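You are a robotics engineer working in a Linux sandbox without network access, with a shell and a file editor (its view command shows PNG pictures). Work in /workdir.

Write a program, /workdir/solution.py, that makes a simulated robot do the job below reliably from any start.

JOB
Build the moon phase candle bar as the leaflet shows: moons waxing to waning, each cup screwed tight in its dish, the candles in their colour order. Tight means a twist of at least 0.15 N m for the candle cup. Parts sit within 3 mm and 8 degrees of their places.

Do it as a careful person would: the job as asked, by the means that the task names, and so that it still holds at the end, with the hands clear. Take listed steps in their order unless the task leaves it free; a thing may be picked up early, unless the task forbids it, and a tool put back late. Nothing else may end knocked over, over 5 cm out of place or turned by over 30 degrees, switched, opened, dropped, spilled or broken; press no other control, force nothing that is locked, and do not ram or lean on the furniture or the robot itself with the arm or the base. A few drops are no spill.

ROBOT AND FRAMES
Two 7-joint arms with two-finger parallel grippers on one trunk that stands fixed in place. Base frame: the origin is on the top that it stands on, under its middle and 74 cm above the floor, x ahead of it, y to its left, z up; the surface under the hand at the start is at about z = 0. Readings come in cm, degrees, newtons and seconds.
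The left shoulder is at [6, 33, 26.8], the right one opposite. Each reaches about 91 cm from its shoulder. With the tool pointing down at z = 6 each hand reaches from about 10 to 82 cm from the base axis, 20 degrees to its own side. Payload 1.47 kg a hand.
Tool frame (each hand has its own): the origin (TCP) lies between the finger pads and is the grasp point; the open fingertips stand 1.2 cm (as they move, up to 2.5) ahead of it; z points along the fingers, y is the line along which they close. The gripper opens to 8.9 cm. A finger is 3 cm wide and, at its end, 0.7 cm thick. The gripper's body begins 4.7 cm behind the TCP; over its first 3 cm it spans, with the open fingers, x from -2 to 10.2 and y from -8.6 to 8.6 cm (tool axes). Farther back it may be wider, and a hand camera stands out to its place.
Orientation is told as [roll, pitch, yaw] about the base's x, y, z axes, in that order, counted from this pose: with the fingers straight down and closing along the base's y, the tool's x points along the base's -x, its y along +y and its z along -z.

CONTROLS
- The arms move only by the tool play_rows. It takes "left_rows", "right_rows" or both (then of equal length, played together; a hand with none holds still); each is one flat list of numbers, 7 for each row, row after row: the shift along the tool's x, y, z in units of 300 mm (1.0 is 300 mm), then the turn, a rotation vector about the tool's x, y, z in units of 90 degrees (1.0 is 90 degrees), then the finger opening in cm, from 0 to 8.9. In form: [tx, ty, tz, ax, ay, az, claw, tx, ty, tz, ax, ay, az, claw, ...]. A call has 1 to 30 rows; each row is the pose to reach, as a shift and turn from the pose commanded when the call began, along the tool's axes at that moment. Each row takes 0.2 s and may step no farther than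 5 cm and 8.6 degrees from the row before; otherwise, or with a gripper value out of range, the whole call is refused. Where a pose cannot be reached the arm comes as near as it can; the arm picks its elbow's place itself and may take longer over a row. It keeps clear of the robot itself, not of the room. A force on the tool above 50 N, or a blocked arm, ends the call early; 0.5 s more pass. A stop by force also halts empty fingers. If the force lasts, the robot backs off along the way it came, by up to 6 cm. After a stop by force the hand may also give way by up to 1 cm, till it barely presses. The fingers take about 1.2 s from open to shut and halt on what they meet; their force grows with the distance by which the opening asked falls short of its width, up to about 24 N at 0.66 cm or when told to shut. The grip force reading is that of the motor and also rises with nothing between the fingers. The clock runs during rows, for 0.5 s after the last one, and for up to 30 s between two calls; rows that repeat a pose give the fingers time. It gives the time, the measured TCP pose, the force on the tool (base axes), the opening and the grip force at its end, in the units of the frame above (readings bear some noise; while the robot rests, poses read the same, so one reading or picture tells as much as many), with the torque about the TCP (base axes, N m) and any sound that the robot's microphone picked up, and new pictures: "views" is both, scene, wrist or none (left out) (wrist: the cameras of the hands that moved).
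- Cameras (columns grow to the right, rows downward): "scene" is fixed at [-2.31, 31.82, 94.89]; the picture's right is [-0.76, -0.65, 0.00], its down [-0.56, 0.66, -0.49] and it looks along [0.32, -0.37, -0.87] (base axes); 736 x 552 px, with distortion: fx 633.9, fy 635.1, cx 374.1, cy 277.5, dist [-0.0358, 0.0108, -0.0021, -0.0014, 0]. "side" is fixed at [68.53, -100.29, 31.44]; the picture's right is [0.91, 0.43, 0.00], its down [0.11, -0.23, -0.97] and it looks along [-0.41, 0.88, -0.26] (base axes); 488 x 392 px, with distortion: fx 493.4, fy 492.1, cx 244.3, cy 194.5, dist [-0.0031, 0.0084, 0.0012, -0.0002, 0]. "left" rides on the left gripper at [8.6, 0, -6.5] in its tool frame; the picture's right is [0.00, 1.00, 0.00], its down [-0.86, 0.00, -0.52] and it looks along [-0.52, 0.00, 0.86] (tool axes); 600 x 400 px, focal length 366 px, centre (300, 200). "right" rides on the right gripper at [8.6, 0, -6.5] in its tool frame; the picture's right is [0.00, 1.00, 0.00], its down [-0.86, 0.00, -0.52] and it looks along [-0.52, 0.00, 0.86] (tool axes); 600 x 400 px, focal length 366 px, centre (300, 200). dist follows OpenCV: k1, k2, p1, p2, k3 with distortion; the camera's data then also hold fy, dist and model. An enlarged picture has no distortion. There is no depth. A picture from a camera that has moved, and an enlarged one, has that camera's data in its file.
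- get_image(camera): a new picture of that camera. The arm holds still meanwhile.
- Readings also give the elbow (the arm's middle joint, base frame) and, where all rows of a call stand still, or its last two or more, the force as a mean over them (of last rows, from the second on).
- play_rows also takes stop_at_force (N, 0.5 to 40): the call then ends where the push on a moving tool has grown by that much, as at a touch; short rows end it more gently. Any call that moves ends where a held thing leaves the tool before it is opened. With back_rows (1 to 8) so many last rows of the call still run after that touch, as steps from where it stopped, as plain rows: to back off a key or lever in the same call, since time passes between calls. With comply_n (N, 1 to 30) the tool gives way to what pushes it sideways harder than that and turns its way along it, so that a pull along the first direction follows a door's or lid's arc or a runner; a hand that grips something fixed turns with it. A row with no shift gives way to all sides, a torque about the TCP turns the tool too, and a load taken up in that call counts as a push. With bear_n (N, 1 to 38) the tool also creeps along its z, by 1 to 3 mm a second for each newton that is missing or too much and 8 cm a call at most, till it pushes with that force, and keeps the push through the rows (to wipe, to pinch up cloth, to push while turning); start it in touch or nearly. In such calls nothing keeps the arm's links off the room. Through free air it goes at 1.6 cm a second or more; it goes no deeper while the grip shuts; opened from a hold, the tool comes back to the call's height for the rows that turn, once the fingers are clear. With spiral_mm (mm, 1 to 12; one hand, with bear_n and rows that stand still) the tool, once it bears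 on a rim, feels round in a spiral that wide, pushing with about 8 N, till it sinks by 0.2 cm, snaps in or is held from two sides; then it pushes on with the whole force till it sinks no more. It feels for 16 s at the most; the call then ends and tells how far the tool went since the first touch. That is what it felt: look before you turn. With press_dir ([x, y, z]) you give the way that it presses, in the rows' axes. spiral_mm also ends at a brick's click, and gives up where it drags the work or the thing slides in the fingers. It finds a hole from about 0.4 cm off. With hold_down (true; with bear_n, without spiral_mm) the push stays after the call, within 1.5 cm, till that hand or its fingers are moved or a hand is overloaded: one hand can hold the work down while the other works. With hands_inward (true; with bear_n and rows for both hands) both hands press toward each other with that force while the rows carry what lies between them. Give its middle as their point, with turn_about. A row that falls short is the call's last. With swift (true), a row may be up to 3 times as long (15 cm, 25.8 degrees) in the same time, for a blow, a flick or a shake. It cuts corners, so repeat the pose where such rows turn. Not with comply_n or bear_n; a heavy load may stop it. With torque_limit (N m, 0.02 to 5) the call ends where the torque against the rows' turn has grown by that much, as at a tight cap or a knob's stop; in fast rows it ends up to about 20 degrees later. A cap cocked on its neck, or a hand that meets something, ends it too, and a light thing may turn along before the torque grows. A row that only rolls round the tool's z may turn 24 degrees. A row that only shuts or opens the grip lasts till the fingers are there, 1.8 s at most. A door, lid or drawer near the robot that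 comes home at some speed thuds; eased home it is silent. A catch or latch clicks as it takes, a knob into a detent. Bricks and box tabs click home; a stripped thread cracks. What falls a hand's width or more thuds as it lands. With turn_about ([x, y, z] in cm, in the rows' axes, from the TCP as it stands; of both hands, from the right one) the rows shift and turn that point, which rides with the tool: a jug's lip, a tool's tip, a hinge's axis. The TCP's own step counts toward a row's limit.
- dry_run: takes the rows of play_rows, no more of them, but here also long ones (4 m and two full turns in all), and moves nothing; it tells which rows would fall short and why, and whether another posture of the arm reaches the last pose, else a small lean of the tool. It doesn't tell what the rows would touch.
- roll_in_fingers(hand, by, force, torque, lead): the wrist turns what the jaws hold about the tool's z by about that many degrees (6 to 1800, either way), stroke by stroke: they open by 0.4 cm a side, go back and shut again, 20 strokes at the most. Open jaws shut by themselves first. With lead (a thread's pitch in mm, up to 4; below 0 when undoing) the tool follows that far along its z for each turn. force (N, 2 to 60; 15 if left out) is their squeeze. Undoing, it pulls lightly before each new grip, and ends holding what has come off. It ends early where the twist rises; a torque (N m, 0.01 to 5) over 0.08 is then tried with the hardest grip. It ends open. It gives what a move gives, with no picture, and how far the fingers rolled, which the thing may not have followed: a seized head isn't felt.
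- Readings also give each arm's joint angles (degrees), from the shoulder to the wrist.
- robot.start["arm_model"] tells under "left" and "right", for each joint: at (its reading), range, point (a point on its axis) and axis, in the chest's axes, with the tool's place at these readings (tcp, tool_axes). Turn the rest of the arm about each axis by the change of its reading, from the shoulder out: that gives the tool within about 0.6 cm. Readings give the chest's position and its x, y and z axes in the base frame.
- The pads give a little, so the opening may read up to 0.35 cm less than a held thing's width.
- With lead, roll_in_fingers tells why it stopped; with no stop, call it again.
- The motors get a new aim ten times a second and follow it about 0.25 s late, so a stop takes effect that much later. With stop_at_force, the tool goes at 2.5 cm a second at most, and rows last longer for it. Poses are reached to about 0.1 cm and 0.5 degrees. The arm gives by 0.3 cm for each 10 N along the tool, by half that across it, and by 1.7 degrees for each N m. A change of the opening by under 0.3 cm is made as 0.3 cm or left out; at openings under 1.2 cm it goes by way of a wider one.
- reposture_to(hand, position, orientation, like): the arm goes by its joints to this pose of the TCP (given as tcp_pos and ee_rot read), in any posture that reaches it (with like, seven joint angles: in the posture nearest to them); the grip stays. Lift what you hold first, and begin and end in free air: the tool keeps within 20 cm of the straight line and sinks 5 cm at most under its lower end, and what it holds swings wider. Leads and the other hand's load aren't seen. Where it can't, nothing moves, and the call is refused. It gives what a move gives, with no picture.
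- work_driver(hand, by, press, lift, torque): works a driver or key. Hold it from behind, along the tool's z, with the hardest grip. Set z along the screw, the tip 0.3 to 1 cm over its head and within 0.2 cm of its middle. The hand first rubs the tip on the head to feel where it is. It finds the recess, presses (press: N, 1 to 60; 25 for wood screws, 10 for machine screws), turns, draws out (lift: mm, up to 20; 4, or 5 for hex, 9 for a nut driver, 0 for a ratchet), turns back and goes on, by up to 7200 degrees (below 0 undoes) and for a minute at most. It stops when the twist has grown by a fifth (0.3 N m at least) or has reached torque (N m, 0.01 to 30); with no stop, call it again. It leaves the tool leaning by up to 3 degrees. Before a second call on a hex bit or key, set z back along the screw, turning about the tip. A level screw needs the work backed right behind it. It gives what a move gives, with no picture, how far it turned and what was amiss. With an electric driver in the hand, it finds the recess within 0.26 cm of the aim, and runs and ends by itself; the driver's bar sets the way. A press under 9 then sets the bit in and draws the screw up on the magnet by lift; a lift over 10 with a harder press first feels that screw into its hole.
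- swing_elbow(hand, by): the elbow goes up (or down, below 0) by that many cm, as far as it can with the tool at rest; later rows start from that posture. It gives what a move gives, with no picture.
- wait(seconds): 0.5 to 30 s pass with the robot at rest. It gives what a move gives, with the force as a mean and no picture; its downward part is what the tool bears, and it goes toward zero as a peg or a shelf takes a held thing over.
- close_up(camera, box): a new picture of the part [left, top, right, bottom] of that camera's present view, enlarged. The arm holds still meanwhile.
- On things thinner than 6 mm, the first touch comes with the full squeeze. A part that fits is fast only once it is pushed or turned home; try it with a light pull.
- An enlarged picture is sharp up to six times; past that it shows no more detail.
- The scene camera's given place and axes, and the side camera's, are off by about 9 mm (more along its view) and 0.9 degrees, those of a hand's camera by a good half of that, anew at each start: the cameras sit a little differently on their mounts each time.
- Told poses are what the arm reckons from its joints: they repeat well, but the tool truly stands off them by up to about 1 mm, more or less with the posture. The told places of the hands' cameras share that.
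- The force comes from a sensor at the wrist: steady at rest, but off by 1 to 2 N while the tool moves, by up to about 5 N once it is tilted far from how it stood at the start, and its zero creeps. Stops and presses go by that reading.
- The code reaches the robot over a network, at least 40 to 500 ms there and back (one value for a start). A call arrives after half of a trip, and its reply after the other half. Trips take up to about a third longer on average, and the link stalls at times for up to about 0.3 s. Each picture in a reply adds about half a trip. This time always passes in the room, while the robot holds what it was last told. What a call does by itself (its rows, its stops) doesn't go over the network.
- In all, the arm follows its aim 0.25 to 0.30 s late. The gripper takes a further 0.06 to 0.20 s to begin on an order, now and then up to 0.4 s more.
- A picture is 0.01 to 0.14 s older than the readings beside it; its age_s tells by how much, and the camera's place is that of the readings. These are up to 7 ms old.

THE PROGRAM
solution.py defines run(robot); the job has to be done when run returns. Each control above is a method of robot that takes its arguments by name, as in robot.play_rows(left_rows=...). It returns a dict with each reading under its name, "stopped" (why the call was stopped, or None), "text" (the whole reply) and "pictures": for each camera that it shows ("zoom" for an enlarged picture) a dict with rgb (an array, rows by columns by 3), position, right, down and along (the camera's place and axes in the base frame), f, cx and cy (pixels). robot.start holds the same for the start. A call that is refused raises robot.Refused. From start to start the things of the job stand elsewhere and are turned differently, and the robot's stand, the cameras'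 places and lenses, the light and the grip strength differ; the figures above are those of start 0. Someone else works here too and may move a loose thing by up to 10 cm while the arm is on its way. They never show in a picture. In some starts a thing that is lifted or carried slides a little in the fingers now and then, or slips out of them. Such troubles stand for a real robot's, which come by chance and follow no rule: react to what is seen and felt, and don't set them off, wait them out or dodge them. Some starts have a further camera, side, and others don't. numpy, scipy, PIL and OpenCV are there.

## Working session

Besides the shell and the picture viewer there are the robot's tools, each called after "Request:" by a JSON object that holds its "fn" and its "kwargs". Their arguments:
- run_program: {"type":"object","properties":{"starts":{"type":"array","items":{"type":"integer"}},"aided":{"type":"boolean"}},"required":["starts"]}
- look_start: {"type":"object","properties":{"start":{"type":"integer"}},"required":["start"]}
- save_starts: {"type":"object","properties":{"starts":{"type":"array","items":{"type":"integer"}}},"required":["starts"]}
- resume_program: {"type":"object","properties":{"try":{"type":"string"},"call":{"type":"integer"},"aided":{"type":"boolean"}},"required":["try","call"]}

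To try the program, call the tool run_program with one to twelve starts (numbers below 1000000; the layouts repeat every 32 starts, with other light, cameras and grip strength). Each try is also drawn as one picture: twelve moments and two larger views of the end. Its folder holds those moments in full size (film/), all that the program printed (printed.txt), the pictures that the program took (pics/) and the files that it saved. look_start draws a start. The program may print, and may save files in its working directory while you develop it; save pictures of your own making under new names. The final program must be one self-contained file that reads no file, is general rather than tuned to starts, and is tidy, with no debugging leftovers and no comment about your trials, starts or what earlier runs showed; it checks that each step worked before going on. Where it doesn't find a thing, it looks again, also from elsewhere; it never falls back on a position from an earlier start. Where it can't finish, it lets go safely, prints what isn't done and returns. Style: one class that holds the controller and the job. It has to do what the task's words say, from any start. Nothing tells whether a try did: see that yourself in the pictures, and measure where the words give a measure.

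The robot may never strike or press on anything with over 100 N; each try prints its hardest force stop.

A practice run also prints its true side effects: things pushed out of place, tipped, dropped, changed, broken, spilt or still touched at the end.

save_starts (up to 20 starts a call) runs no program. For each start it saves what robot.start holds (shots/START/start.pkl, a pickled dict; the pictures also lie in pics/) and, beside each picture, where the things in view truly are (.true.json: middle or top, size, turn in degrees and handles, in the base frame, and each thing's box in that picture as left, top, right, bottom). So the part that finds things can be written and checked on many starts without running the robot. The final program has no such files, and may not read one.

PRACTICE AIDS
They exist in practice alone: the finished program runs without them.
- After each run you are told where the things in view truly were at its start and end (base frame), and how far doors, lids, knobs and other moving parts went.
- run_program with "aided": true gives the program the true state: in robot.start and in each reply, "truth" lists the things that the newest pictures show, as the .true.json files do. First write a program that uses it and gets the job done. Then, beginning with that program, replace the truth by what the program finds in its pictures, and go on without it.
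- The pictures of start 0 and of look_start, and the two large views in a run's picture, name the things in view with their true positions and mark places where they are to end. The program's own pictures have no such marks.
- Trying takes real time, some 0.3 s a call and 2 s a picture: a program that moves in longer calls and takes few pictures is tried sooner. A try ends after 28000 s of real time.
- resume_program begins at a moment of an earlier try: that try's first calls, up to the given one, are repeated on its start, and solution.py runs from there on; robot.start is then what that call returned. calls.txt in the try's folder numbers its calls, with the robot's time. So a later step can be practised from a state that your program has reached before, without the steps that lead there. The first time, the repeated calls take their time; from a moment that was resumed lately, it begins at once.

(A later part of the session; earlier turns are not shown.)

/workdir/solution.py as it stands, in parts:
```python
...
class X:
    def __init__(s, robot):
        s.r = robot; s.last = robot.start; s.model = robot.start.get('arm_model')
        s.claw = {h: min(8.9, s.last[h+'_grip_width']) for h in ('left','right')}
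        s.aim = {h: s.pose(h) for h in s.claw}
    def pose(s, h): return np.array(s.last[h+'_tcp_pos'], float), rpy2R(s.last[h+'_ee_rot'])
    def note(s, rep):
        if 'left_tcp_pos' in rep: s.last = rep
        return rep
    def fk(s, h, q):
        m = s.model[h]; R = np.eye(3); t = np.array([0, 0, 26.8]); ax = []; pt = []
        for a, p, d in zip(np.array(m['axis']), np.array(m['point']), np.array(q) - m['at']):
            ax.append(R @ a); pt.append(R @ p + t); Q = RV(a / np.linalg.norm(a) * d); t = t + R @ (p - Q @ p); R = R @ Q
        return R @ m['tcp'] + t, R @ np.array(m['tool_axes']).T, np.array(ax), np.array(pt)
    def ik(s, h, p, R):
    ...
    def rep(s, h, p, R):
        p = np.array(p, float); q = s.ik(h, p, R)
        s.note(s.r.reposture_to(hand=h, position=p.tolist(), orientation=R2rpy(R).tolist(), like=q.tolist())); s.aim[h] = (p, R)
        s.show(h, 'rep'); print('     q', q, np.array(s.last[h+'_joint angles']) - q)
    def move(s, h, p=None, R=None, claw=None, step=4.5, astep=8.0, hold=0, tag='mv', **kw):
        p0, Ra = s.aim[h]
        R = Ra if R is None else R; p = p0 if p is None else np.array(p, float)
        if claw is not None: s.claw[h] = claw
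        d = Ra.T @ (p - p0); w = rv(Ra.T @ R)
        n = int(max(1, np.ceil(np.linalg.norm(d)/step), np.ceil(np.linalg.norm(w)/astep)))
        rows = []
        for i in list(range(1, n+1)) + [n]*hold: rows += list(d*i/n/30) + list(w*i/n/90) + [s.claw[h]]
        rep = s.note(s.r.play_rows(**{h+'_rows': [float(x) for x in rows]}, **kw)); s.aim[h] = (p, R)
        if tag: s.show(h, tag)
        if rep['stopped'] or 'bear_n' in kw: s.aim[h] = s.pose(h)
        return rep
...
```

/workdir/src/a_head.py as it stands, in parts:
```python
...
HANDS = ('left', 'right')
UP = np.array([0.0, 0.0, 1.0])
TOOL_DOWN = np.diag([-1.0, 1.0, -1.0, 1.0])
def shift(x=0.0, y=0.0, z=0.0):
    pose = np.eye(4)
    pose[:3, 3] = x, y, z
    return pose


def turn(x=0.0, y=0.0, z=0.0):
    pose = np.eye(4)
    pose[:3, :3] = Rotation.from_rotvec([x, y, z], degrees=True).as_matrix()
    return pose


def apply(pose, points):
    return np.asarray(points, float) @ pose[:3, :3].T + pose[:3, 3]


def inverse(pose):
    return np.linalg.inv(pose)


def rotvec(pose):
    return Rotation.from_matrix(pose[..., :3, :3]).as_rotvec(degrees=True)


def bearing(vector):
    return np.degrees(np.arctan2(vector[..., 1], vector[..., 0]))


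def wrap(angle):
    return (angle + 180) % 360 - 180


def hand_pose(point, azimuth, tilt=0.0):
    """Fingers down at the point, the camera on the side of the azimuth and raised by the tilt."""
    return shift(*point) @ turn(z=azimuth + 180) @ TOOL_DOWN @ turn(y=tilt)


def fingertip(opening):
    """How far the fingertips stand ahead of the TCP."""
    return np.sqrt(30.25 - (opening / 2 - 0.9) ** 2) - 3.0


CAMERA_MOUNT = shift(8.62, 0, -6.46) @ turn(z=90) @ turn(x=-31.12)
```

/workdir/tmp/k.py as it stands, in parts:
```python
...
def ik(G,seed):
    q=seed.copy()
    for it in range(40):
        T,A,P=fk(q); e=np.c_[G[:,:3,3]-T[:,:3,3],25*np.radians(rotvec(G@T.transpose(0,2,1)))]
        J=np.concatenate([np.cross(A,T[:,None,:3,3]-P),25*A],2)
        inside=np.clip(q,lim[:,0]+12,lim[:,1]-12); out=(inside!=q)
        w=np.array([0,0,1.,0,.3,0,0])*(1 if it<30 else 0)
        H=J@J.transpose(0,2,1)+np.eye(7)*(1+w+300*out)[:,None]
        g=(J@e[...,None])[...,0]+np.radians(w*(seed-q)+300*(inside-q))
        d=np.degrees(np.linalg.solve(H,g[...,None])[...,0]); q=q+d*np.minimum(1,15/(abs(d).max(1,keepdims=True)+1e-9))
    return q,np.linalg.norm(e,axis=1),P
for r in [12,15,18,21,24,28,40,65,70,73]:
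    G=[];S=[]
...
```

```bash
cd /workdir; sed -i 's/rotvec(G@T.transpose(0,2,1))/rotvec(G@inverse(T))/' tmp/k.py; python tmp/k.py
```

```text
2.2204460492503136e-16
12 [ -48.1 -105.1   69.2  179.8   65.3  109.   -49.1] 3.34 elbow [-15.6  24.7  21. ] wrist [11.5  5.6 32.6]
12 [ -48.1 -105.1   69.2  179.8   65.3  109.   -49.1] 3.34 elbow [-15.6  24.7  21. ] wrist [11.5  5.6 32.6]
12 [ -48.1 -105.1   69.2  179.8   65.3  109.   -49.1] 3.34 elbow [-15.6  24.7  21. ] wrist [11.5  5.6 32.6]
15 [ -53.6 -104.6   73.2  176.9   71.1  108.   -51.3] 2.30 elbow [-13.   26.1  20.9] wrist [13.4  5.8 32.1]
15 [ -53.6 -104.6   73.2  176.9   71.1  108.   -51.3] 2.30 elbow [-13.   26.1  20.9] wrist [13.4  5.8 32.1]
15 [ -53.6 -104.6   73.2  176.9   71.1  108.   -51.3] 2.30 elbow [-13.   26.1  20.9] wrist [13.4  5.8 32.1]
18 [ -58.7 -104.3   76.   173.8   75.8  107.1  -52.9] 1.35 elbow [-10.6  27.2  20.8] wrist [15.3  6.  31.7]
18 [ -58.7 -104.3   76.   173.8   75.8  107.1  -52.9] 1.35 elbow [-10.6  27.2  20.8] wrist [15.3  6.  31.7]
18 [ -58.7 -104.3   76.   173.8   75.8  107.1  -52.9] 1.35 elbow [-10.6  27.2  20.8] wrist [15.3  6.  31.7]
21 [ -63.4 -104.1   77.9  170.6   79.8  106.3  -54. ] 0.44 elbow [-8.3 28.  20.8] wrist [17.1  6.1 31.3]
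21 [ -63.4 -104.1   77.9  170.6   79.8  106.3  -54. ] 0.44 elbow [-8.3 28.  20.8] wrist [17.1  6.1 31.3]
21 [ -63.4 -104.1   77.9  170.6   79.8  106.3  -54. ] 0.44 elbow [-8.3 28.  20.8] wrist [17.1  6.1 31.3]
24 [-29.  -30.3  36.8 171.4  29.1  38.6 -19.9] 0.66 elbow [-8.3  5.3 54.9] wrist [17.5  1.7 31.3]
24 [-54.3 -54.7  67.6 169.   61.2  59.5 -42.5] 0.00 elbow [-9.4 21.3 45.4] wrist [18.4  5.1 31.2]
24 [-54.3 -54.8  67.7 169.   61.2  59.5 -42.5] 0.00 elbow [-9.4 21.3 45.4] wrist [18.4  5.1 31.2]
28 [  0.  -18.2  -0.  166.6   0.   31.6   0. ] 0.00 elbow [-4.2 -0.  56.3] wrist [20.4  0.  31.2]
28 [ -9.9 -18.5  11.5 166.5   6.9  31.8  -4.8] 0.00 elbow [-4.2  1.8 56.2] wrist [20.4  0.6 31.2]
28 [-19.1 -19.3  22.2 166.3  13.5  32.4  -9.5] 0.00 elbow [-4.2  3.5 56.1] wrist [20.5  1.3 31.2]
40 [  0.    3.9  -0.  143.1  -0.   33.    0. ] 0.00 elbow [ 7.2 -0.  55.7] wrist [32.4  0.  31.2]
40 [  2.6   3.9  -2.6 143.1   0.3  33.   -0.2] 0.00 elbow [ 7.2  0.1 55.7] wrist [32.4  0.  31.2]
40 [  4.9   3.9  -4.9 143.1   0.6  33.   -0.4] 0.00 elbow [ 7.2  0.2 55.7] wrist [32.4  0.1 31.2]
65 [ 0.  45.4  0.  78.1  0.  56.5  0. ] 0.00 elbow [24.6 -0.  43.6] wrist [57.4  0.  31.2]
65 [ 10.5  46.5 -14.9  77.8  12.8  57.3  -6.9] 0.00 elbow [24.6  3.2 43.3] wrist [57.5  0.9 31.2]
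65 [ 19.4  49.3 -28.4  77.2  24.7  59.6 -13. ] 0.00 elbow [24.6  6.  42.4] wrist [57.6  1.7 31.2]
70 [ 0.  59.   0.  53.8  0.  67.1  0. ] 0.00 elbow [27.8 -0.  37.4] wrist [62.4  0.  31.2]
70 [  7.7  60.  -15.6  53.5  14.5  68.   -5.8] 0.00 elbow [27.9  2.3 37.1] wrist [62.4  0.8 31.2]
70 [ 13.8  62.5 -29.2  52.8  27.4  70.3 -10.6] 0.00 elbow [27.9  4.2 36.3] wrist [62.5  1.4 31.2]
73 [-0.  79.3  0.1 16.8 -0.1 83.4  0. ] 0.60 elbow [29.5 -0.  30.6] wrist [64.6  0.  31.1]
73 [  3.   72.9 -11.4  29.3  11.2  78.   -2.7] 0.61 elbow [29.8 -0.3 27. ] wrist [64.6  0.2 31.1]
73 [  5.8  73.6 -22.2  29.2  21.7  78.8  -5.2] 0.63 elbow [29.8 -0.6 27. ] wrist [64.6  0.3 31.1]
```

```bash
cd /workdir; python - <<'EOF'
s=open('tmp/k.py').read()
s=s[:s.index('for r in [12')]+'''
for r in [10,12,15,18,21,24,28]:
    G=[];S=[]
    for b in [100,130,160]:
        G.append(hand_pose([6+r,-33,6.5],-90)); S.append([0,-10,0,150,b,-30,wrap(90-b)])
    q,e,P=ik(np.array(G),np.array(S,float))
    for a,b,c in zip(q,e,P): print(r,a,'%.2f'%b,'elbow',c[3]-[6,-33,0],'wrist',c[4]-[6,-33,0])
'''
exec(s)
EOF
```

```text
2.2204460492503136e-16
10 [ 34.2 -26.4 -22.5 171.3 163.3 -35.2 -62.2] 0.56 elbow [-6.  -6.5 55.2] wrist [17.5  3.5 31.2]
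10 [ 34.2 -26.4 -22.5 171.3 163.3 -35.2 -62.2] 0.56 elbow [-6.  -6.5 55.2] wrist [17.5  3.5 31.2]
10 [ 34.2 -26.4 -22.5 171.3 163.3 -35.2 -62.2] 0.56 elbow [-6.  -6.5 55.2] wrist [17.5  3.5 31.2]
12 [ 34.8 -23.3 -24.2 169.  163.  -33.6 -63.3] 0.00 elbow [-4.7 -5.9 55.6] wrist [18.8  3.4 31.2]
12 [ 34.8 -23.3 -24.2 169.  163.  -33.6 -63.3] 0.00 elbow [-4.7 -5.9 55.6] wrist [18.8  3.4 31.2]
12 [ 34.8 -23.3 -24.2 169.  163.  -33.6 -63.3] 0.00 elbow [-4.7 -5.9 55.6] wrist [18.8  3.4 31.2]
15 [ 41.1 -17.1 -32.3 163.3 163.  -32.4 -65.6] 0.00 elbow [-1.4 -5.  56.1] wrist [21.9  3.1 31.2]
15 [ 41.1 -17.1 -32.3 163.3 163.  -32.4 -65.6] 0.00 elbow [-1.4 -5.  56.1] wrist [21.9  3.1 31.2]
15 [ 41.1 -17.1 -32.3 163.3 163.  -32.4 -65.6] 0.00 elbow [-1.4 -5.  56.1] wrist [21.9  3.1 31.2]
18 [ 54.3 -12.4 -46.8 157.4 163.  -32.3 -67.2] 0.00 elbow [ 1.5 -4.5 56.2] wrist [25.   2.9 31.2]
18 [ 54.3 -12.4 -46.8 157.4 163.  -32.3 -67.2] 0.00 elbow [ 1.5 -4.5 56.2] wrist [25.   2.9 31.2]
18 [ 54.3 -12.4 -46.8 157.4 163.  -32.3 -67.2] 0.00 elbow [ 1.5 -4.5 56.2] wrist [25.   2.9 31.2]
21 [ 78.1  -9.6 -71.3 151.5 163.  -32.8 -68.5] 0.00 elbow [ 4.2 -4.2 56. ] wrist [28.1  2.8 31.2]
21 [ 78.1  -9.6 -71.3 151.5 163.  -32.8 -68.5] 0.00 elbow [ 4.2 -4.2 56. ] wrist [28.1  2.8 31.2]
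21 [ 78.1  -9.6 -71.3 151.5 163.  -32.8 -68.5] 0.00 elbow [ 4.2 -4.2 56. ] wrist [28.1  2.8 31.2]
24 [107.2 -75.2 -80.9 155.7 104.4 -80.2  -7.2] 0.00 elbow [ 13.3 -25.3  35.1] wrist [25.   7.5 31.2]
24 [104.4 -55.1 -81.6 153.9 113.9 -62.5 -15. ] 0.00 elbow [ 10.9 -21.6  44.2] wrist [26.   7.3 31.2]
24 [102.7 -42.4 -82.6 152.1 122.2 -52.2 -23.2] 0.00 elbow [  9.3 -17.6  48.9] wrist [27.   7.  31.2]
28 [-44.3  12.9  50.3 137.1 163.  -35.8 -70.8] 0.00 elbow [ 9.8 -3.9 54.6] wrist [35.2  2.5 31.2]
28 [-44.3  12.9  50.3 137.1 163.  -35.8 -70.8] 0.00 elbow [ 9.8 -3.9 54.6] wrist [35.2  2.5 31.2]
28 [-44.3  12.9  50.3 137.1 163.  -35.8 -70.8] 0.00 elbow [ 9.8 -3.9 54.6] wrist [35.2  2.5 31.2]
```

```bash
cd /workdir; python - <<'EOF'
from vis import *
import pickle
ims=[]
for s in (0,1,2,3,4,5,6,7):
    st=pickle.load(open(f'shots/{s}/start.pkl','rb'))
    if 'side' in st['pictures']:
        p=st['pictures']['side']; print(s,p['position'])
        ims.append(cv2.resize(p['rgb'][...,::-1],(732,588),interpolation=cv2.INTER_CUBIC))
cv2.imwrite('tmp/m.png',np.vstack([np.hstack(ims[:2]),np.hstack(ims[2:4])]))
EOF
```

```text
0 [  68.53 -100.29   31.44]
1 [ 66.83 105.43  42.1 ]
2 [ 60.87 -93.06  38.07]
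3 [ 48.12 -99.64  34.84]
4 [ 41.8  -87.24  56.1 ]
5 [ 0.82 68.64 53.14]
6 [62.06 59.41 36.51]
7 [44.74 66.51 54.71]
```

View /workdir/tmp/m.png

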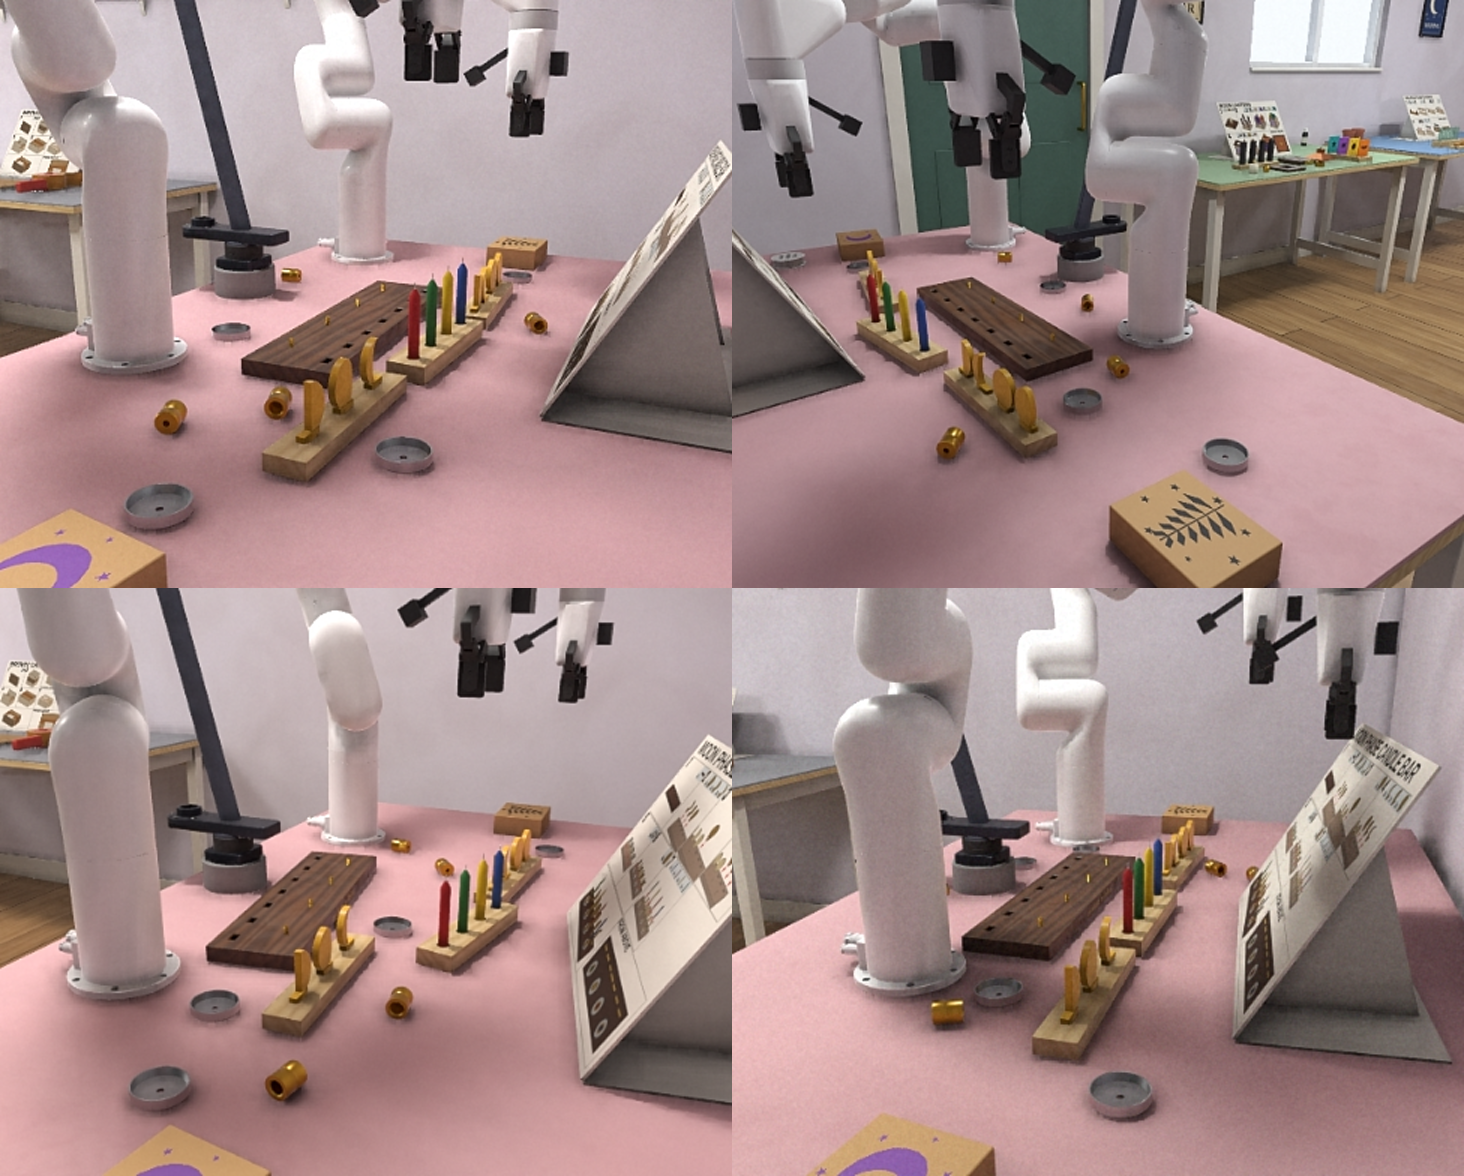

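```bash
cd /workdir; cat >> src/a_head.py <<'EOF'


def lattice(x, y, z, pitch):
    """Points that fill the box with these ranges."""
    axes = [np.linspace(a, b, int(np.ceil(abs(b - a) / pitch)) + 1) for a, b in (x, y, z)]
    return np.stack(np.meshgrid(*axes), -1).reshape(-1, 3)


def finger_boxes(opening):
    """The two fingers as boxes in the tool frame."""
    tip, inner = fingertip(opening), opening / 2
    return [((-1.5, 1.5), (side * inner, side * (inner + thick)), (tip - back, tip - front))
            for side in (1, -1) for thick, front, back in ((0.7, 0, 1.9), (1.5, 1.9, 4.0), (2.9, 4.0, 6.2))]


def hand_spheres(opening):
    """Rows of x, y, z and radius that cover the hand and its camera, in the tool frame."""
    reach = 5.3 + 0.34 * opening
    body = [((-1.5, 1.5), (-reach, reach), (-8, -4.5)), ((-3.2, 3.2), (-4.5, 4.5), (-14, -6.5)),
            ((-4.8, -4.8), (-2, 2), (-11, -8)), ((5, 7), (0, 0), (-10.5, -9)), ((8, 10.2), (-1.2, 1.2), (-9, -6.2))]
    parts = [(lattice(*box, 1.0 if i % 3 < 2 else 1.5), 0.1 + 0.15 * (i % 3)) for i, box in enumerate(finger_boxes(opening))]
    parts += [(lattice(*box, 2.0), 1.0) for box in body]
    return np.vstack([np.c_[points, np.full(len(points), radius)] for points, radius in parts])


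class Setback(Exception):
    """A step did not work out; it may be tried again."""


CELL = 0.25
MAP_ORIGIN = np.array([-20.0, -100.0])
MAP_SHAPE = (440, 800)
EOF
cat > src/b_control.py <<'EOF'


class CandleBar:
    """The controller and the job."""

    def __init__(self, robot):
        self.robot = robot
        self.reading = robot.start
        self.arms = [self.describe_arm(name) for name in HANDS]
        self.bar = self.leaflet = None
        self.parts = []
        self.clutter = np.zeros(MAP_SHAPE, np.float32)
        self.levels = []
        self.map_obstacles()

    # ------------------------------------------------------------------ kinematics

    def describe_arm(self, name):
        model = self.reading['arm_model'][name]
        chest, tool = shift(*self.reading['chest position']), shift(*model['tcp'])
        chest[:3, :3] = np.transpose(self.reading['chest axes'])
        tool[:3, :3] = np.transpose(model['tool_axes'])
        axes = np.array(model['axis']) @ chest[:3, :3].T
        arm = SimpleNamespace(name=name, axes=axes / np.linalg.norm(axes, axis=1, keepdims=True),
                              points=apply(chest, model['point']), at=np.array(model['at']),
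                              limits=np.array(model['range']), tool=chest @ tool, mount=CAMERA_MOUNT,
                              claw=8.9, load=None, parked=False)
        arm.shoulder = arm.points[0]
        arm.side = np.sign(arm.shoulder[1])
        arm.aim = self.pose(arm)
        return arm

    def pose(self, arm):
        pose = shift(*self.reading[arm.name + '_tcp_pos'])
        pose[:3, :3] = Rotation.from_euler('xyz', self.reading[arm.name + '_ee_rot'], degrees=True).as_matrix()
        return pose @ TOOL_DOWN

    def joints(self, arm):
        return np.array(self.reading[arm.name + '_joint angles'], float)

    def width(self, arm):
        return self.reading[arm.name + '_grip_width']

    def forward(self, arm, joints):
        """Tool poses, joint axes and joint points for rows of joint angles."""
        carried = np.tile(np.eye(4), (len(joints), 1, 1))
        axes, points = [], []
        for axis, point, angle in zip(arm.axes, arm.points, np.radians(joints - arm.at).T):
            axes.append(carried[:, :3, :3] @ axis)
            points.append(carried[:, :3, :3] @ point + carried[:, :3, 3])
            carried[:, :3, :3] = carried[:, :3, :3] @ Rotation.from_rotvec(angle[:, None] * axis).as_matrix()
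            carried[:, :3, 3] = points[-1] - carried[:, :3, :3] @ point
        return carried @ arm.tool, np.stack(axes, 1), np.stack(points, 1)

    def solve(self, arm, goals, seeds):
        """Joint angles near the seeds that reach the goal poses, and by how much they miss them."""
        joints = seeds.copy()
        for step in range(32):
            tools, axes, points = self.forward(arm, joints)
            error = np.c_[goals[:, :3, 3] - tools[:, :3, 3], 25 * np.radians(rotvec(goals @ inverse(tools)))]
            jacobian = np.concatenate([np.cross(axes, tools[:, None, :3, 3] - points), 25 * axes], 2)
            excess = joints - np.clip(joints, arm.limits[:, 0] + 8, arm.limits[:, 1] - 8)
            stiff, pull = 300 * (excess != 0), np.array([0, 0, 1, 0, 0.3, 0, 0]) * (step < 24)
            matrix = jacobian @ jacobian.transpose(0, 2, 1) + np.eye(7) * (1 + pull + stiff)[:, None]
            push = jacobian @ error[..., None] + np.radians(pull * (seeds - joints) - stiff * excess)[..., None]
            change = np.degrees(np.linalg.solve(matrix, push)[..., 0])
            joints += change * 15 / np.maximum(15, abs(change).max(1, keepdims=True))
        return joints, np.linalg.norm(error, axis=1)

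    def seeds(self, arm, goals, flip):
        """Elbow-up postures; a flipped wrist (1 or -1) reaches close to the arm's own column."""
        sense = np.sign(arm.axes[0, 2])
        heading = bearing(goals[:, :3, 3] - arm.shoulder)
        camera = bearing(goals[:, :3, 1]) + 90
        seeds = np.tile([0.0, -12, 0, 150, 165 * flip, -32 if flip else 40, 0], (len(goals), 1))
        seeds[:, 0] = sense * heading
        seeds[:, 6] = wrap(sense * (heading - camera) - seeds[:, 4])
        return seeds

    # ------------------------------------------------------------------ obstacles

    @staticmethod
    def cells(points):
        """Row and column of the map cells under these points."""
        index = np.rint((np.asarray(points)[..., :2] - MAP_ORIGIN) / CELL).astype(int)
        return np.clip(index[..., 0], 0, MAP_SHAPE[0] - 1), np.clip(index[..., 1], 0, MAP_SHAPE[1] - 1)

    def paint(self, chart, points, value):
        """Fills the hull of the points in a map."""
        corners = np.stack(self.cells(points)[::-1], -1).astype(np.int32)
        cv2.fillConvexPoly(chart, cv2.convexHull(corners), float(value))

    def map_obstacles(self, without=()):
        """Keeps, for each height that occurs, the distance to the nearest thing at least that high."""
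        solids = [(apply(shift(*arm.shoulder[:2]), circle(6.5)), 2.2) for arm in self.arms]
        solids += [(lattice((-9, 6.7), (-3.5, 3.5), (0, 0), 20), 9), (circle(5.2), 9),
                   (lattice((-20, 1.5), (-2, 2), (0, 0), 30), 90)]
        heights = self.clutter.copy()
        for points, height in sorted(solids + self.solids(without), key=lambda solid: solid[1]):
            self.paint(heights, points, height)
        heights = np.maximum(heights, self.clutter)
        self.levels = [(height, CELL * cv2.distanceTransform(np.uint8(heights < height), cv2.DIST_L2, 5))
                       for height in np.unique(heights)[1:]]

    def room(self, spheres):
        """The gaps between spheres and the things on the table."""
        row, column = self.cells(spheres)
        gaps = np.full(row.shape, np.inf)
        for height, distance in self.levels:
            gaps = np.minimum(gaps, np.hypot(distance[row, column], np.maximum(spheres[..., 2] - height, 0)))
        return np.minimum(gaps, np.where(spheres[..., 3] > 0.3, spheres[..., 2], np.inf)) - spheres[..., 3]

    def link_spheres(self, arm, joints):
        """Spheres over the upper arm, and over the forearm and the wrist."""
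        tools, axes, points = self.forward(arm, joints)
        shoulder, elbow, wrist, flange = points[:, 0], points[:, 3], points[:, 5], points[:, 6]

        def chain(start, end, count, radius):
            centres = np.linspace(start, end, count, axis=1)
            return np.concatenate([centres, np.full((*centres.shape[:2], 1), radius)], 2)

        upper = [chain(shoulder - 4 * axes[:, 1], shoulder + 4 * axes[:, 1], 2, 6.0), chain(shoulder, elbow, 6, 5.5)]
        lower = [chain(elbow, wrist, 7, 5.5), chain(flange + 10 * (flange - tools[:, :3, 3]) / 15.3, flange, 4, 4.7)]
        return np.concatenate(upper, 1), np.concatenate(lower, 1)

    @staticmethod
    def carried_spheres(tools, spheres):
        centres = spheres[:, :3] @ tools[:, :3, :3].transpose(0, 2, 1) + tools[:, None, :3, 3]
        return np.concatenate([centres, np.broadcast_to(spheres[:, 3:], (*centres.shape[:2], 1))], 2)

    def clearance(self, arm, joints, spheres, other_too=False):
        """For each posture, the least gap of the arm and the tool's spheres to the table's things and the robot."""
        def gaps(ours, theirs):
            distance = np.linalg.norm(ours[:, :, None, :3] - theirs[:, None, :, :3], axis=3)
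            return (distance - ours[:, :, None, 3] - theirs[:, None, :, 3]).min((1, 2))

        hand = self.carried_spheres(self.forward(arm, joints)[0], spheres)
        upper, lower = self.link_spheres(arm, joints)
        other = self.other(arm)
        fixed = [[*each.shoulder[:2], z, 5.0] for each in self.arms for z in range(3, 24, 4)]
        fixed.append([*other.shoulder, 9.0])
        if other_too:
            posture = self.joints(other)[None]
            fixed += list(np.concatenate(self.link_spheres(other, posture), 1)[0])
            fixed += [[*point, 7.0] for point in apply(self.pose(other), [[0, 0, -3], [6, 0, -8], [0, 0, -10]])]
        moving = np.concatenate([hand[:, ::7], lower], 1)
        return np.min([self.room(np.concatenate([hand, lower, upper[:, 4:]], 1)).min(1),
                       gaps(moving, np.array(fixed)[None]), gaps(hand[:, ::7], upper),
                       gaps(lower[:, -4:], upper[:, :5])], 0)

    def other(self, arm):
        return self.arms[arm is self.arms[0]]

    def plan(self, arm, routes, opening, margin=0.1):
        """The cost and the first posture of each route, a list of poses whose last is the tightest."""
        routes, spheres = np.array(routes), hand_spheres(opening)
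        costs, postures = np.full(len(routes), np.inf), np.zeros((len(routes), 7))
        gaps = np.min([self.room(self.carried_spheres(poses, spheres)).min(1) for poses in routes.swapaxes(0, 1)], 0)
        reach = np.linalg.norm(routes[:, -1, :2, 3] - arm.shoulder[:2], axis=1)
        for flip in (0, 1, -1):
            open_ = np.flatnonzero((gaps > margin) & (reach < (27 if flip else 88)))
            if not len(open_):
                continue
            joints, cost = self.seeds(arm, routes[open_, -1], flip), np.zeros(len(open_))
            for poses in routes[open_].swapaxes(0, 1)[::-1]:
                before = joints
                joints, miss = self.solve(arm, poses, joints)
                gap = self.clearance(arm, joints, spheres)
                strain = (((joints[:, 2] / 70) ** 2 + (joints[:, 6] / 160) ** 6 + np.maximum(0, 3 - joints[:, 3] / 20))
                          + 1.5 * abs(flip) + 3 * np.maximum(0, 1 - (gap - margin) / 2.5) ** 2)
                jump = cost.any() and abs(joints - before)[:, 3:6].max(1) > 70
                cost = np.maximum(cost, np.where((miss < 0.08) & (gap > margin) & ~np.asarray(jump), strain + 1e-6, np.inf))
            better = cost < costs[open_]
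            costs[open_[better]], postures[open_[better]] = cost[better], joints[better]
        return costs, postures

    # ------------------------------------------------------------------ motion

    def call(self, control, **arguments):
        reply = getattr(self.robot, control)(**arguments)
        if 'left_tcp_pos' in reply:
            self.reading = reply
        return reply

    def rows(self, arm, goal, step, hold=0):
        way = inverse(arm.aim) @ goal
        offset, rotation = way[:3, 3], rotvec(way)
        count = int(np.clip(np.ceil(max(np.linalg.norm(offset) / step, np.linalg.norm(rotation) / 8)), 1, 30 - hold))
        shares = np.minimum(np.arange(1, count + hold + 1) / count, 1)
        flat = [float(value) for share in shares for value in (*offset * share / 30, *rotation * share / 90, arm.claw)]
        return {arm.name + '_rows': flat}

    def move(self, arm, goal, step=3.0, hold=0, **options):
        """Goes straight to the goal; tells whether something stopped the move."""
        stopped = self.call('play_rows', **self.rows(arm, goal, step, hold), **options)['stopped']
        astray = np.linalg.norm(self.pose(arm)[:3, 3] - goal[:3, 3]) > 1.0
        arm.aim = self.pose(arm) if stopped or astray else goal
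        return bool(stopped) or astray

    def rise(self, arm, height, **options):
        return self.move(arm, shift(z=height) @ arm.aim, **options)

    def grip(self, arm, opening):
        arm.claw = opening
        self.move(arm, arm.aim)
        return self.width(arm)

    def reposture(self, arm, goal, joints):
        angles = Rotation.from_matrix((goal @ TOOL_DOWN)[:3, :3]).as_euler('xyz', degrees=True)
        try:
            reply = self.call('reposture_to', hand=arm.name, position=goal[:3, 3].tolist(),
                              orientation=angles.tolist(), like=joints.tolist())
        except self.robot.Refused:
            return False
        arm.aim = goal
        if reply['stopped'] or np.linalg.norm(self.pose(arm)[:3, 3] - goal[:3, 3]) > 1.0:
            arm.aim = self.pose(arm)
            raise Setback('the arm was stopped on its way')
        return True

    def find_way(self, arm, joints):
        """Postures to pass through, the given one last, so that the arm and its load stay clear."""
        spheres = hand_spheres(self.width(arm))
        if arm.load:
            spheres = np.vstack([spheres, self.load_spheres(arm)])
        ends = np.array([self.joints(arm), joints])
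        tools = self.forward(arm, ends)[0]
        ways = [[]]
        for height in (22, 32):
            raised = tools.copy()
            raised[:, 2, 3] = np.maximum(raised[:, 2, 3] + 3, height)
            first, last = self.solve(arm, raised, ends)[0]
            ways += [[first], [last], [first, last]]
        tucked = [np.array([q[0] + q[2], -25, 0, 115, 0, 90, wrap(q[4] + q[6])]) for q in ends]
        ways += [[first, tucked[0], last], [first, tucked[1], last], [first, *tucked, last]]
        wanted = min(2.0, 0.8 * self.clearance(arm, ends, spheres, True).min())
        best, best_gap = None, min(0.0, wanted - 0.3)
        for way in ways:
            stops = [ends[0], *way, joints]
            path = np.vstack([np.linspace(a, b, int(abs(b - a).max() / 3) + 2) for a, b in zip(stops, stops[1:])])
            gap = self.clearance(arm, path, spheres, True).min()
            if gap > best_gap:
                best, best_gap = stops[1:], gap
            if gap >= wanted - 1e-6:
                break
        if best is None:
            raise Setback('there is no free way')
        return best

    def travel(self, arm, goal, joints):
        """Takes the arm through free air to the goal, in the posture given."""
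        if not self.other(arm).parked and arm.parked:
            self.park(self.other(arm))
        arm.parked = False
        stops = self.find_way(arm, joints)
        for stop in stops:
            pose = goal if stop is stops[-1] else self.forward(arm, stop[None])[0][0]
            if self.reposture(arm, pose, stop):
                continue
            between = np.linspace(self.joints(arm), stop, 5)[1:]
            for part, posture in zip([*self.forward(arm, between[:-1])[0], pose], between):
                if not self.reposture(arm, part, posture):
                    raise Setback('the arm cannot get there')

    def go(self, arm, goal):
        costs, postures = self.plan(arm, [[goal]], self.width(arm))
        if costs[0] == np.inf:
            raise Setback('a pose is out of reach')
        self.travel(arm, goal, postures[0])

    def around(self, arm, heading, reach, height, tilt=0.0):
        """A pose at that reach from the arm's column; the heading counts outward from straight ahead."""
        azimuth = arm.side * heading
        return hand_pose(apply(shift(*arm.shoulder[:2]) @ turn(z=azimuth), [reach, 0, height]), azimuth, tilt)

    def park(self, arm):
        arm.parked = False
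        self.go(arm, self.around(arm, 70, 36, 36))
        arm.parked = True
EOF
cat >> src/a_head.py <<'EOF'


def circle(radius, z=0.0, count=24):
    angles = np.linspace(0, 2 * np.pi, count, endpoint=False)
    return np.c_[radius * np.cos(angles), radius * np.sin(angles), np.full(count, z)]
EOF
cat > build.sh <<'EOF'
#!/bin/bash
# usage: build.sh [dev tail]
cd /workdir; cat src/[a-z]_*.py $1 > solution.py; python -c "import ast;ast.parse(open('solution.py').read())" && wc -l solution.py
EOF
chmod +x build.sh; mkdir -p dev; cat > dev/t1.py <<'EOF'

    def solids(self, without): return self.extra if hasattr(self,'extra') else []

import pickle, time
np.set_printoptions(precision=2, suppress=True, linewidth=200)
def run(robot):
    c = CandleBar(robot); L, R = c.arms
    def show(arm, tag):
        e = inverse(arm.aim) @ c.pose(arm)
        print(tag, c.reading['t'], 'err', e[:3,3], rotvec(e), c.joints(arm).round(), (c.reading['stopped'] or '')[:50], [l[:150] for l in c.reading['text'].split('\n') if 'reach' in l or 'clear' in l or 'itself' in l] or '')
    c.park(L); show(L, 'park')
    for r, az, cam in [(15, 0, 90), (15, 0, -60), (12, 0, 100), (20, 0, 70)]:
        p = apply(shift(6,-33) @ turn(z=az), [r, 0, 0])
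        route = [hand_pose(p + 16*UP, cam), hand_pose(p + 6.5*UP, cam)]
        t = time.time(); cost, q = c.plan(R, [route], 3.5); print(r, cam, cost, q[0].round(), 'plan %.2f' % (time.time()-t))
        if cost[0] == np.inf: continue
        c.grip(R, 3.5)
        try: c.travel(R, route[0], q[0])
        except Setback as e: print(e); continue
        show(R, 'hover'); c.call('wait', seconds=.5); show(R, 'wait')
        c.move(R, route[1]); show(R, 'down')
        for a in (60, -120, 120, -120, 60):
            c.move(R, R.aim @ turn(z=a)); show(R, 'roll%d' % a)
        c.move(R, route[0]); show(R, 'up')
    r = robot.get_image(camera='right'); print(r.keys())
EOF
./build.sh dev/t1.py
```

```text
401 solution.py
```

Request:
{"fn": "run_program", "kwargs": {"starts": [13]}}

```text
start 13: the program ran to its end; ended at 84 s after 34 calls; force stops 0; side effects: none; picture: runs/014_start13/film.png
truly, at the start (base frame, cm): candle bar middle [23.3, -30.9, 1.7], turned -89.0 degrees; crescent moon middle [35.0, -9.2, 4.1], turned -92.0 degrees; half moon middle [34.0, -61.6, 4.1], turned 90.0 degrees; gibbous moon middle [35.4, 2.0, 4.1], turned -92.0 degrees; full moon middle [35.2, -3.1, 4.1], turned -92.0 degrees; gibbous moon middle [34.0, -55.7, 4.1], turned -90.0 degrees; half moon middle [34.9, -13.7, 4.1], turned 88.0 degrees; crescent moon middle [33.9, -48.7, 4.1], turned -90.0 degrees; drip dish middle [49.5, -7.0, 0.6], turned -159.0 degrees; drip dish middle [0.2, -19.6, 0.6], turned -144.0 degrees; drip dish middle [8.3, -70.5, 0.6], turned 134.0 degrees; drip dish middle [42.4, -61.4, 0.6], turned 110.0 degrees; chime candle middle [36.7, -32.2, 5.6], turned -96.0 degrees; chime candle middle [37.2, -27.1, 5.6], turned -96.0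 degrees; chime candle middle [36.2, -37.4, 5.6], turned -96.0 degrees; chime candle middle [37.7, -21.9, 5.6], turned -96.0 degrees
truly, at the end (base frame, cm): candle bar middle [23.3, -30.9, 1.7], turned -89.0 degrees; crescent moon middle [35.0, -9.2, 4.1], turned -92.0 degrees; half moon middle [34.0, -61.6, 4.1], turned 90.0 degrees; gibbous moon middle [35.4, 2.0, 4.1], turned -92.0 degrees; full moon middle [35.2, -3.1, 4.1], turned -92.0 degrees; gibbous moon middle [34.0, -55.7, 4.1], turned -90.0 degrees; half moon middle [34.9, -13.7, 4.1], turned 88.0 degrees; crescent moon middle [33.9, -48.7, 4.1], turned -90.0 degrees; drip dish middle [49.5, -7.0, 0.6], turned -159.0 degrees; drip dish middle [0.2, -19.6, 0.6], turned -144.0 degrees; drip dish middle [8.3, -70.5, 0.6], turned 134.0 degrees; drip dish middle [42.4, -61.4, 0.6], turned 110.0 degrees; chime candle middle [36.7, -32.2, 5.6], turned -96.0 degrees; chime candle middle [37.2, -27.1, 5.6], turned -96.0 degrees; chime candle middle [36.2, -37.4, 5.6], turned -96.0 degrees; chime candle middle [37.7, -21.9, 5.6], turned -96.0 degrees
 163. 165. -32. 112.]  
roll60 14.1 err [0.   0.07 0.  ] [0.2 0.  0.3] [ 20. -14. -16. 162. 173. -31. 160.]  
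roll-120 17.7 err [-0.01 -0.    0.03] [-0.   0.3  0.9] [ 58. -22. -44. 164. 153. -35.  69.]  
roll120 21.4 err [ 0.03  0.02 -0.01] [0.1 0.  0.9] [ 19. -14. -15. 162. 173. -31. 161.]  
roll-120 25.0 err [ 0.   -0.04  0.04] [-0.   0.1  0.9] [ 57. -22. -43. 164. 154. -34.  68.]  
roll60 27.2 err [0.01 0.   0.02] [ 0.  -0.1  1. ] [ 36. -16. -28. 163. 165. -32. 112.]  
up 28.6 err [-0.02 -0.02  0.  ] [-0.1 -0.1  0.9] [ 35. -33. -22. 156. 165. -55. 115.]  
15 -60 [2.3] [ 39. -34. -25. 157. 163. -56. -93.] plan 0.05
hover 37.2 err [-0.    0.   -0.04] [-0.2  0.2  0. ] [ 41. -34. -26. 156. 163. -56. -91.]  
wait 38.3 err [-0.02  0.01 -0.03] [-0.1  0.2  0. ] [ 41. -34. -26. 157. 163. -56. -91.]  
down 39.7 err [0.   0.01 0.07] [-0.2  0.2  0. ] [ 45. -18. -35. 163. 161. -33. -92.]  
roll60 41.9 err [-0.02 -0.04  0.03] [ 0.   0.2 -0.1] [ 28. -15. -22. 162. 169. -32. -44.]  
roll-120 45.6 err [ 0.   -0.02  0.03] [ 0.1  0.1 -0. ] [  62.  -24.  -47.  165.  149.  -36. -136.]  
roll120 49.2 err [-0.   -0.02  0.06] [0.1 0.2 0.3] [ 28. -15. -22. 163. 169. -32. -44.]  
roll-120 52.9 err [-0.03  0.03  0.05] [0.2 0.  0.1] [  63.  -25.  -47.  165.  149.  -36. -136.]  
roll60 55.0 err [-0.    0.02  0.04] [ 0.   0.1 -0.1] [ 45. -18. -35. 164. 161. -33. -92.]  
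up 56.5 err [-0.03  0.09 -0.04] [ 0.1  0.2 -0. ] [ 41. -34. -26. 157. 163. -56. -91.]  
12 100 [inf] [0. 0. 0. 0. 0. 0. 0.] plan 0.05
20 70 [2.19] [ -69.  -34.   49.  149. -150.  -58.   68.] plan 0.05
hover 64.3 err [0.02 0.   0.02] [-0.2 -0.1  0.3] [ -69.  -34.   49.  150. -150.  -58.   68.]  
wait 65.4 err [0.02 0.   0.02] [-0.2 -0.1  0.2] [ -69.  -34.   49.  150. -150.  -58.   68.]  
down 66.8 err [-0.03 -0.04  0.  ] [ 0.1 -0.1  0.2] [ -83.  -19.   70.  155. -148.  -36.   70.]  
roll60 69.0 err [-0.03  0.    0.01] [-0.1 -0.   0.1] [ -92.  -36.   73.  159. -129.  -46.  106.]  
roll-120 72.6 err [-0.01 -0.01  0.  ] [-0.1 -0.3  0.1] [ -66.  -10.   60.  154. -164.  -32.   30.]  
roll120 76.2 err [-0.01 -0.02  0.02] [-0.3 -0.   0. ] [ -93.  -38.   73.  160. -127.  -47.  104.]  
roll-120 79.8 err [ 0.    0.04 -0.01] [-0.1  0.3  0.1] [ -70.  -10.   63.  153. -163.  -33.   28.]  
roll60 82.0 err [ 0.03 -0.    0.  ] [-0.1 -0.3 -0. ] [ -86.  -24.   71.  157. -142.  -38.   61.]  
up 83.4 err [ 0.01 -0.03 -0.01] [-0.1  0.1 -0.1] [ -74.  -38.   51.  150. -147.  -60.   62.]  
dict_keys(['stopped', 'text', 'taken', 'pictures'])
```

```bash
cd /workdir; cat > dev/t2.py <<'EOF'

    def solids(self, without): return []

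import pickle, time
def run(robot):
    c = CandleBar(robot); out = []
    c.clutter[:] = 12; c.clutter[int(72/CELL):] = 30; c.map_obstacles()
    b = [t for t in robot.start['truth'] if t['name'] == 'candle bar'][0] if not isinstance(robot.start['truth'], dict) else [t for t in robot.start['truth']['things'] if t['name'] == 'candle bar'][0]
    bar = shift(*b['centre'][:2]) @ turn(z=b['yaw'])
    def snap(arm, tag):
        p = robot.get_image(camera=arm.name)['pictures'][arm.name]
        out.append(dict(rgb=p['rgb'], f=p['f'], cx=p['cx'], cy=p['cy'], tool=c.pose(arm), hand=arm.name, opening=c.width(arm), tag=tag))
    c.park(c.arms[1])
    for arm in c.arms:
        for heading in (65, 25, -15, -55):
            try: c.go(arm, c.around(arm, heading, 44, 42, 18)); snap(arm, 's')
            except Setback as e: print(heading, e)
        for k in range(8):
            az = k * 45 * 3 % 360 * 0 + (k * 45 - 157) 
            spots = [apply(bar, [x, 0, (15, 28)[k % 2]]) for x in (-12, -6, 0, 6, 12)]
            routes = [[hand_pose(p, az + bearing(bar[:3, 3] - arm.shoulder))] for p in spots]
            cost, q = c.plan(arm, routes, 8.9); cost += .1 * abs(np.arange(5) - (1, 3, 3, 1)[k % 4]); i = cost.argmin()
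            if cost[i] == np.inf: print('no', arm.name, k); continue
            try: c.travel(arm, routes[i][0], q[i]); snap(arm, 'c')
            except Setback as e: print(k, e)
        c.park(arm)
    pickle.dump(out, open('views.pkl', 'wb'))
EOF
./build.sh dev/t2.py
```

```text
403 solution.py
```

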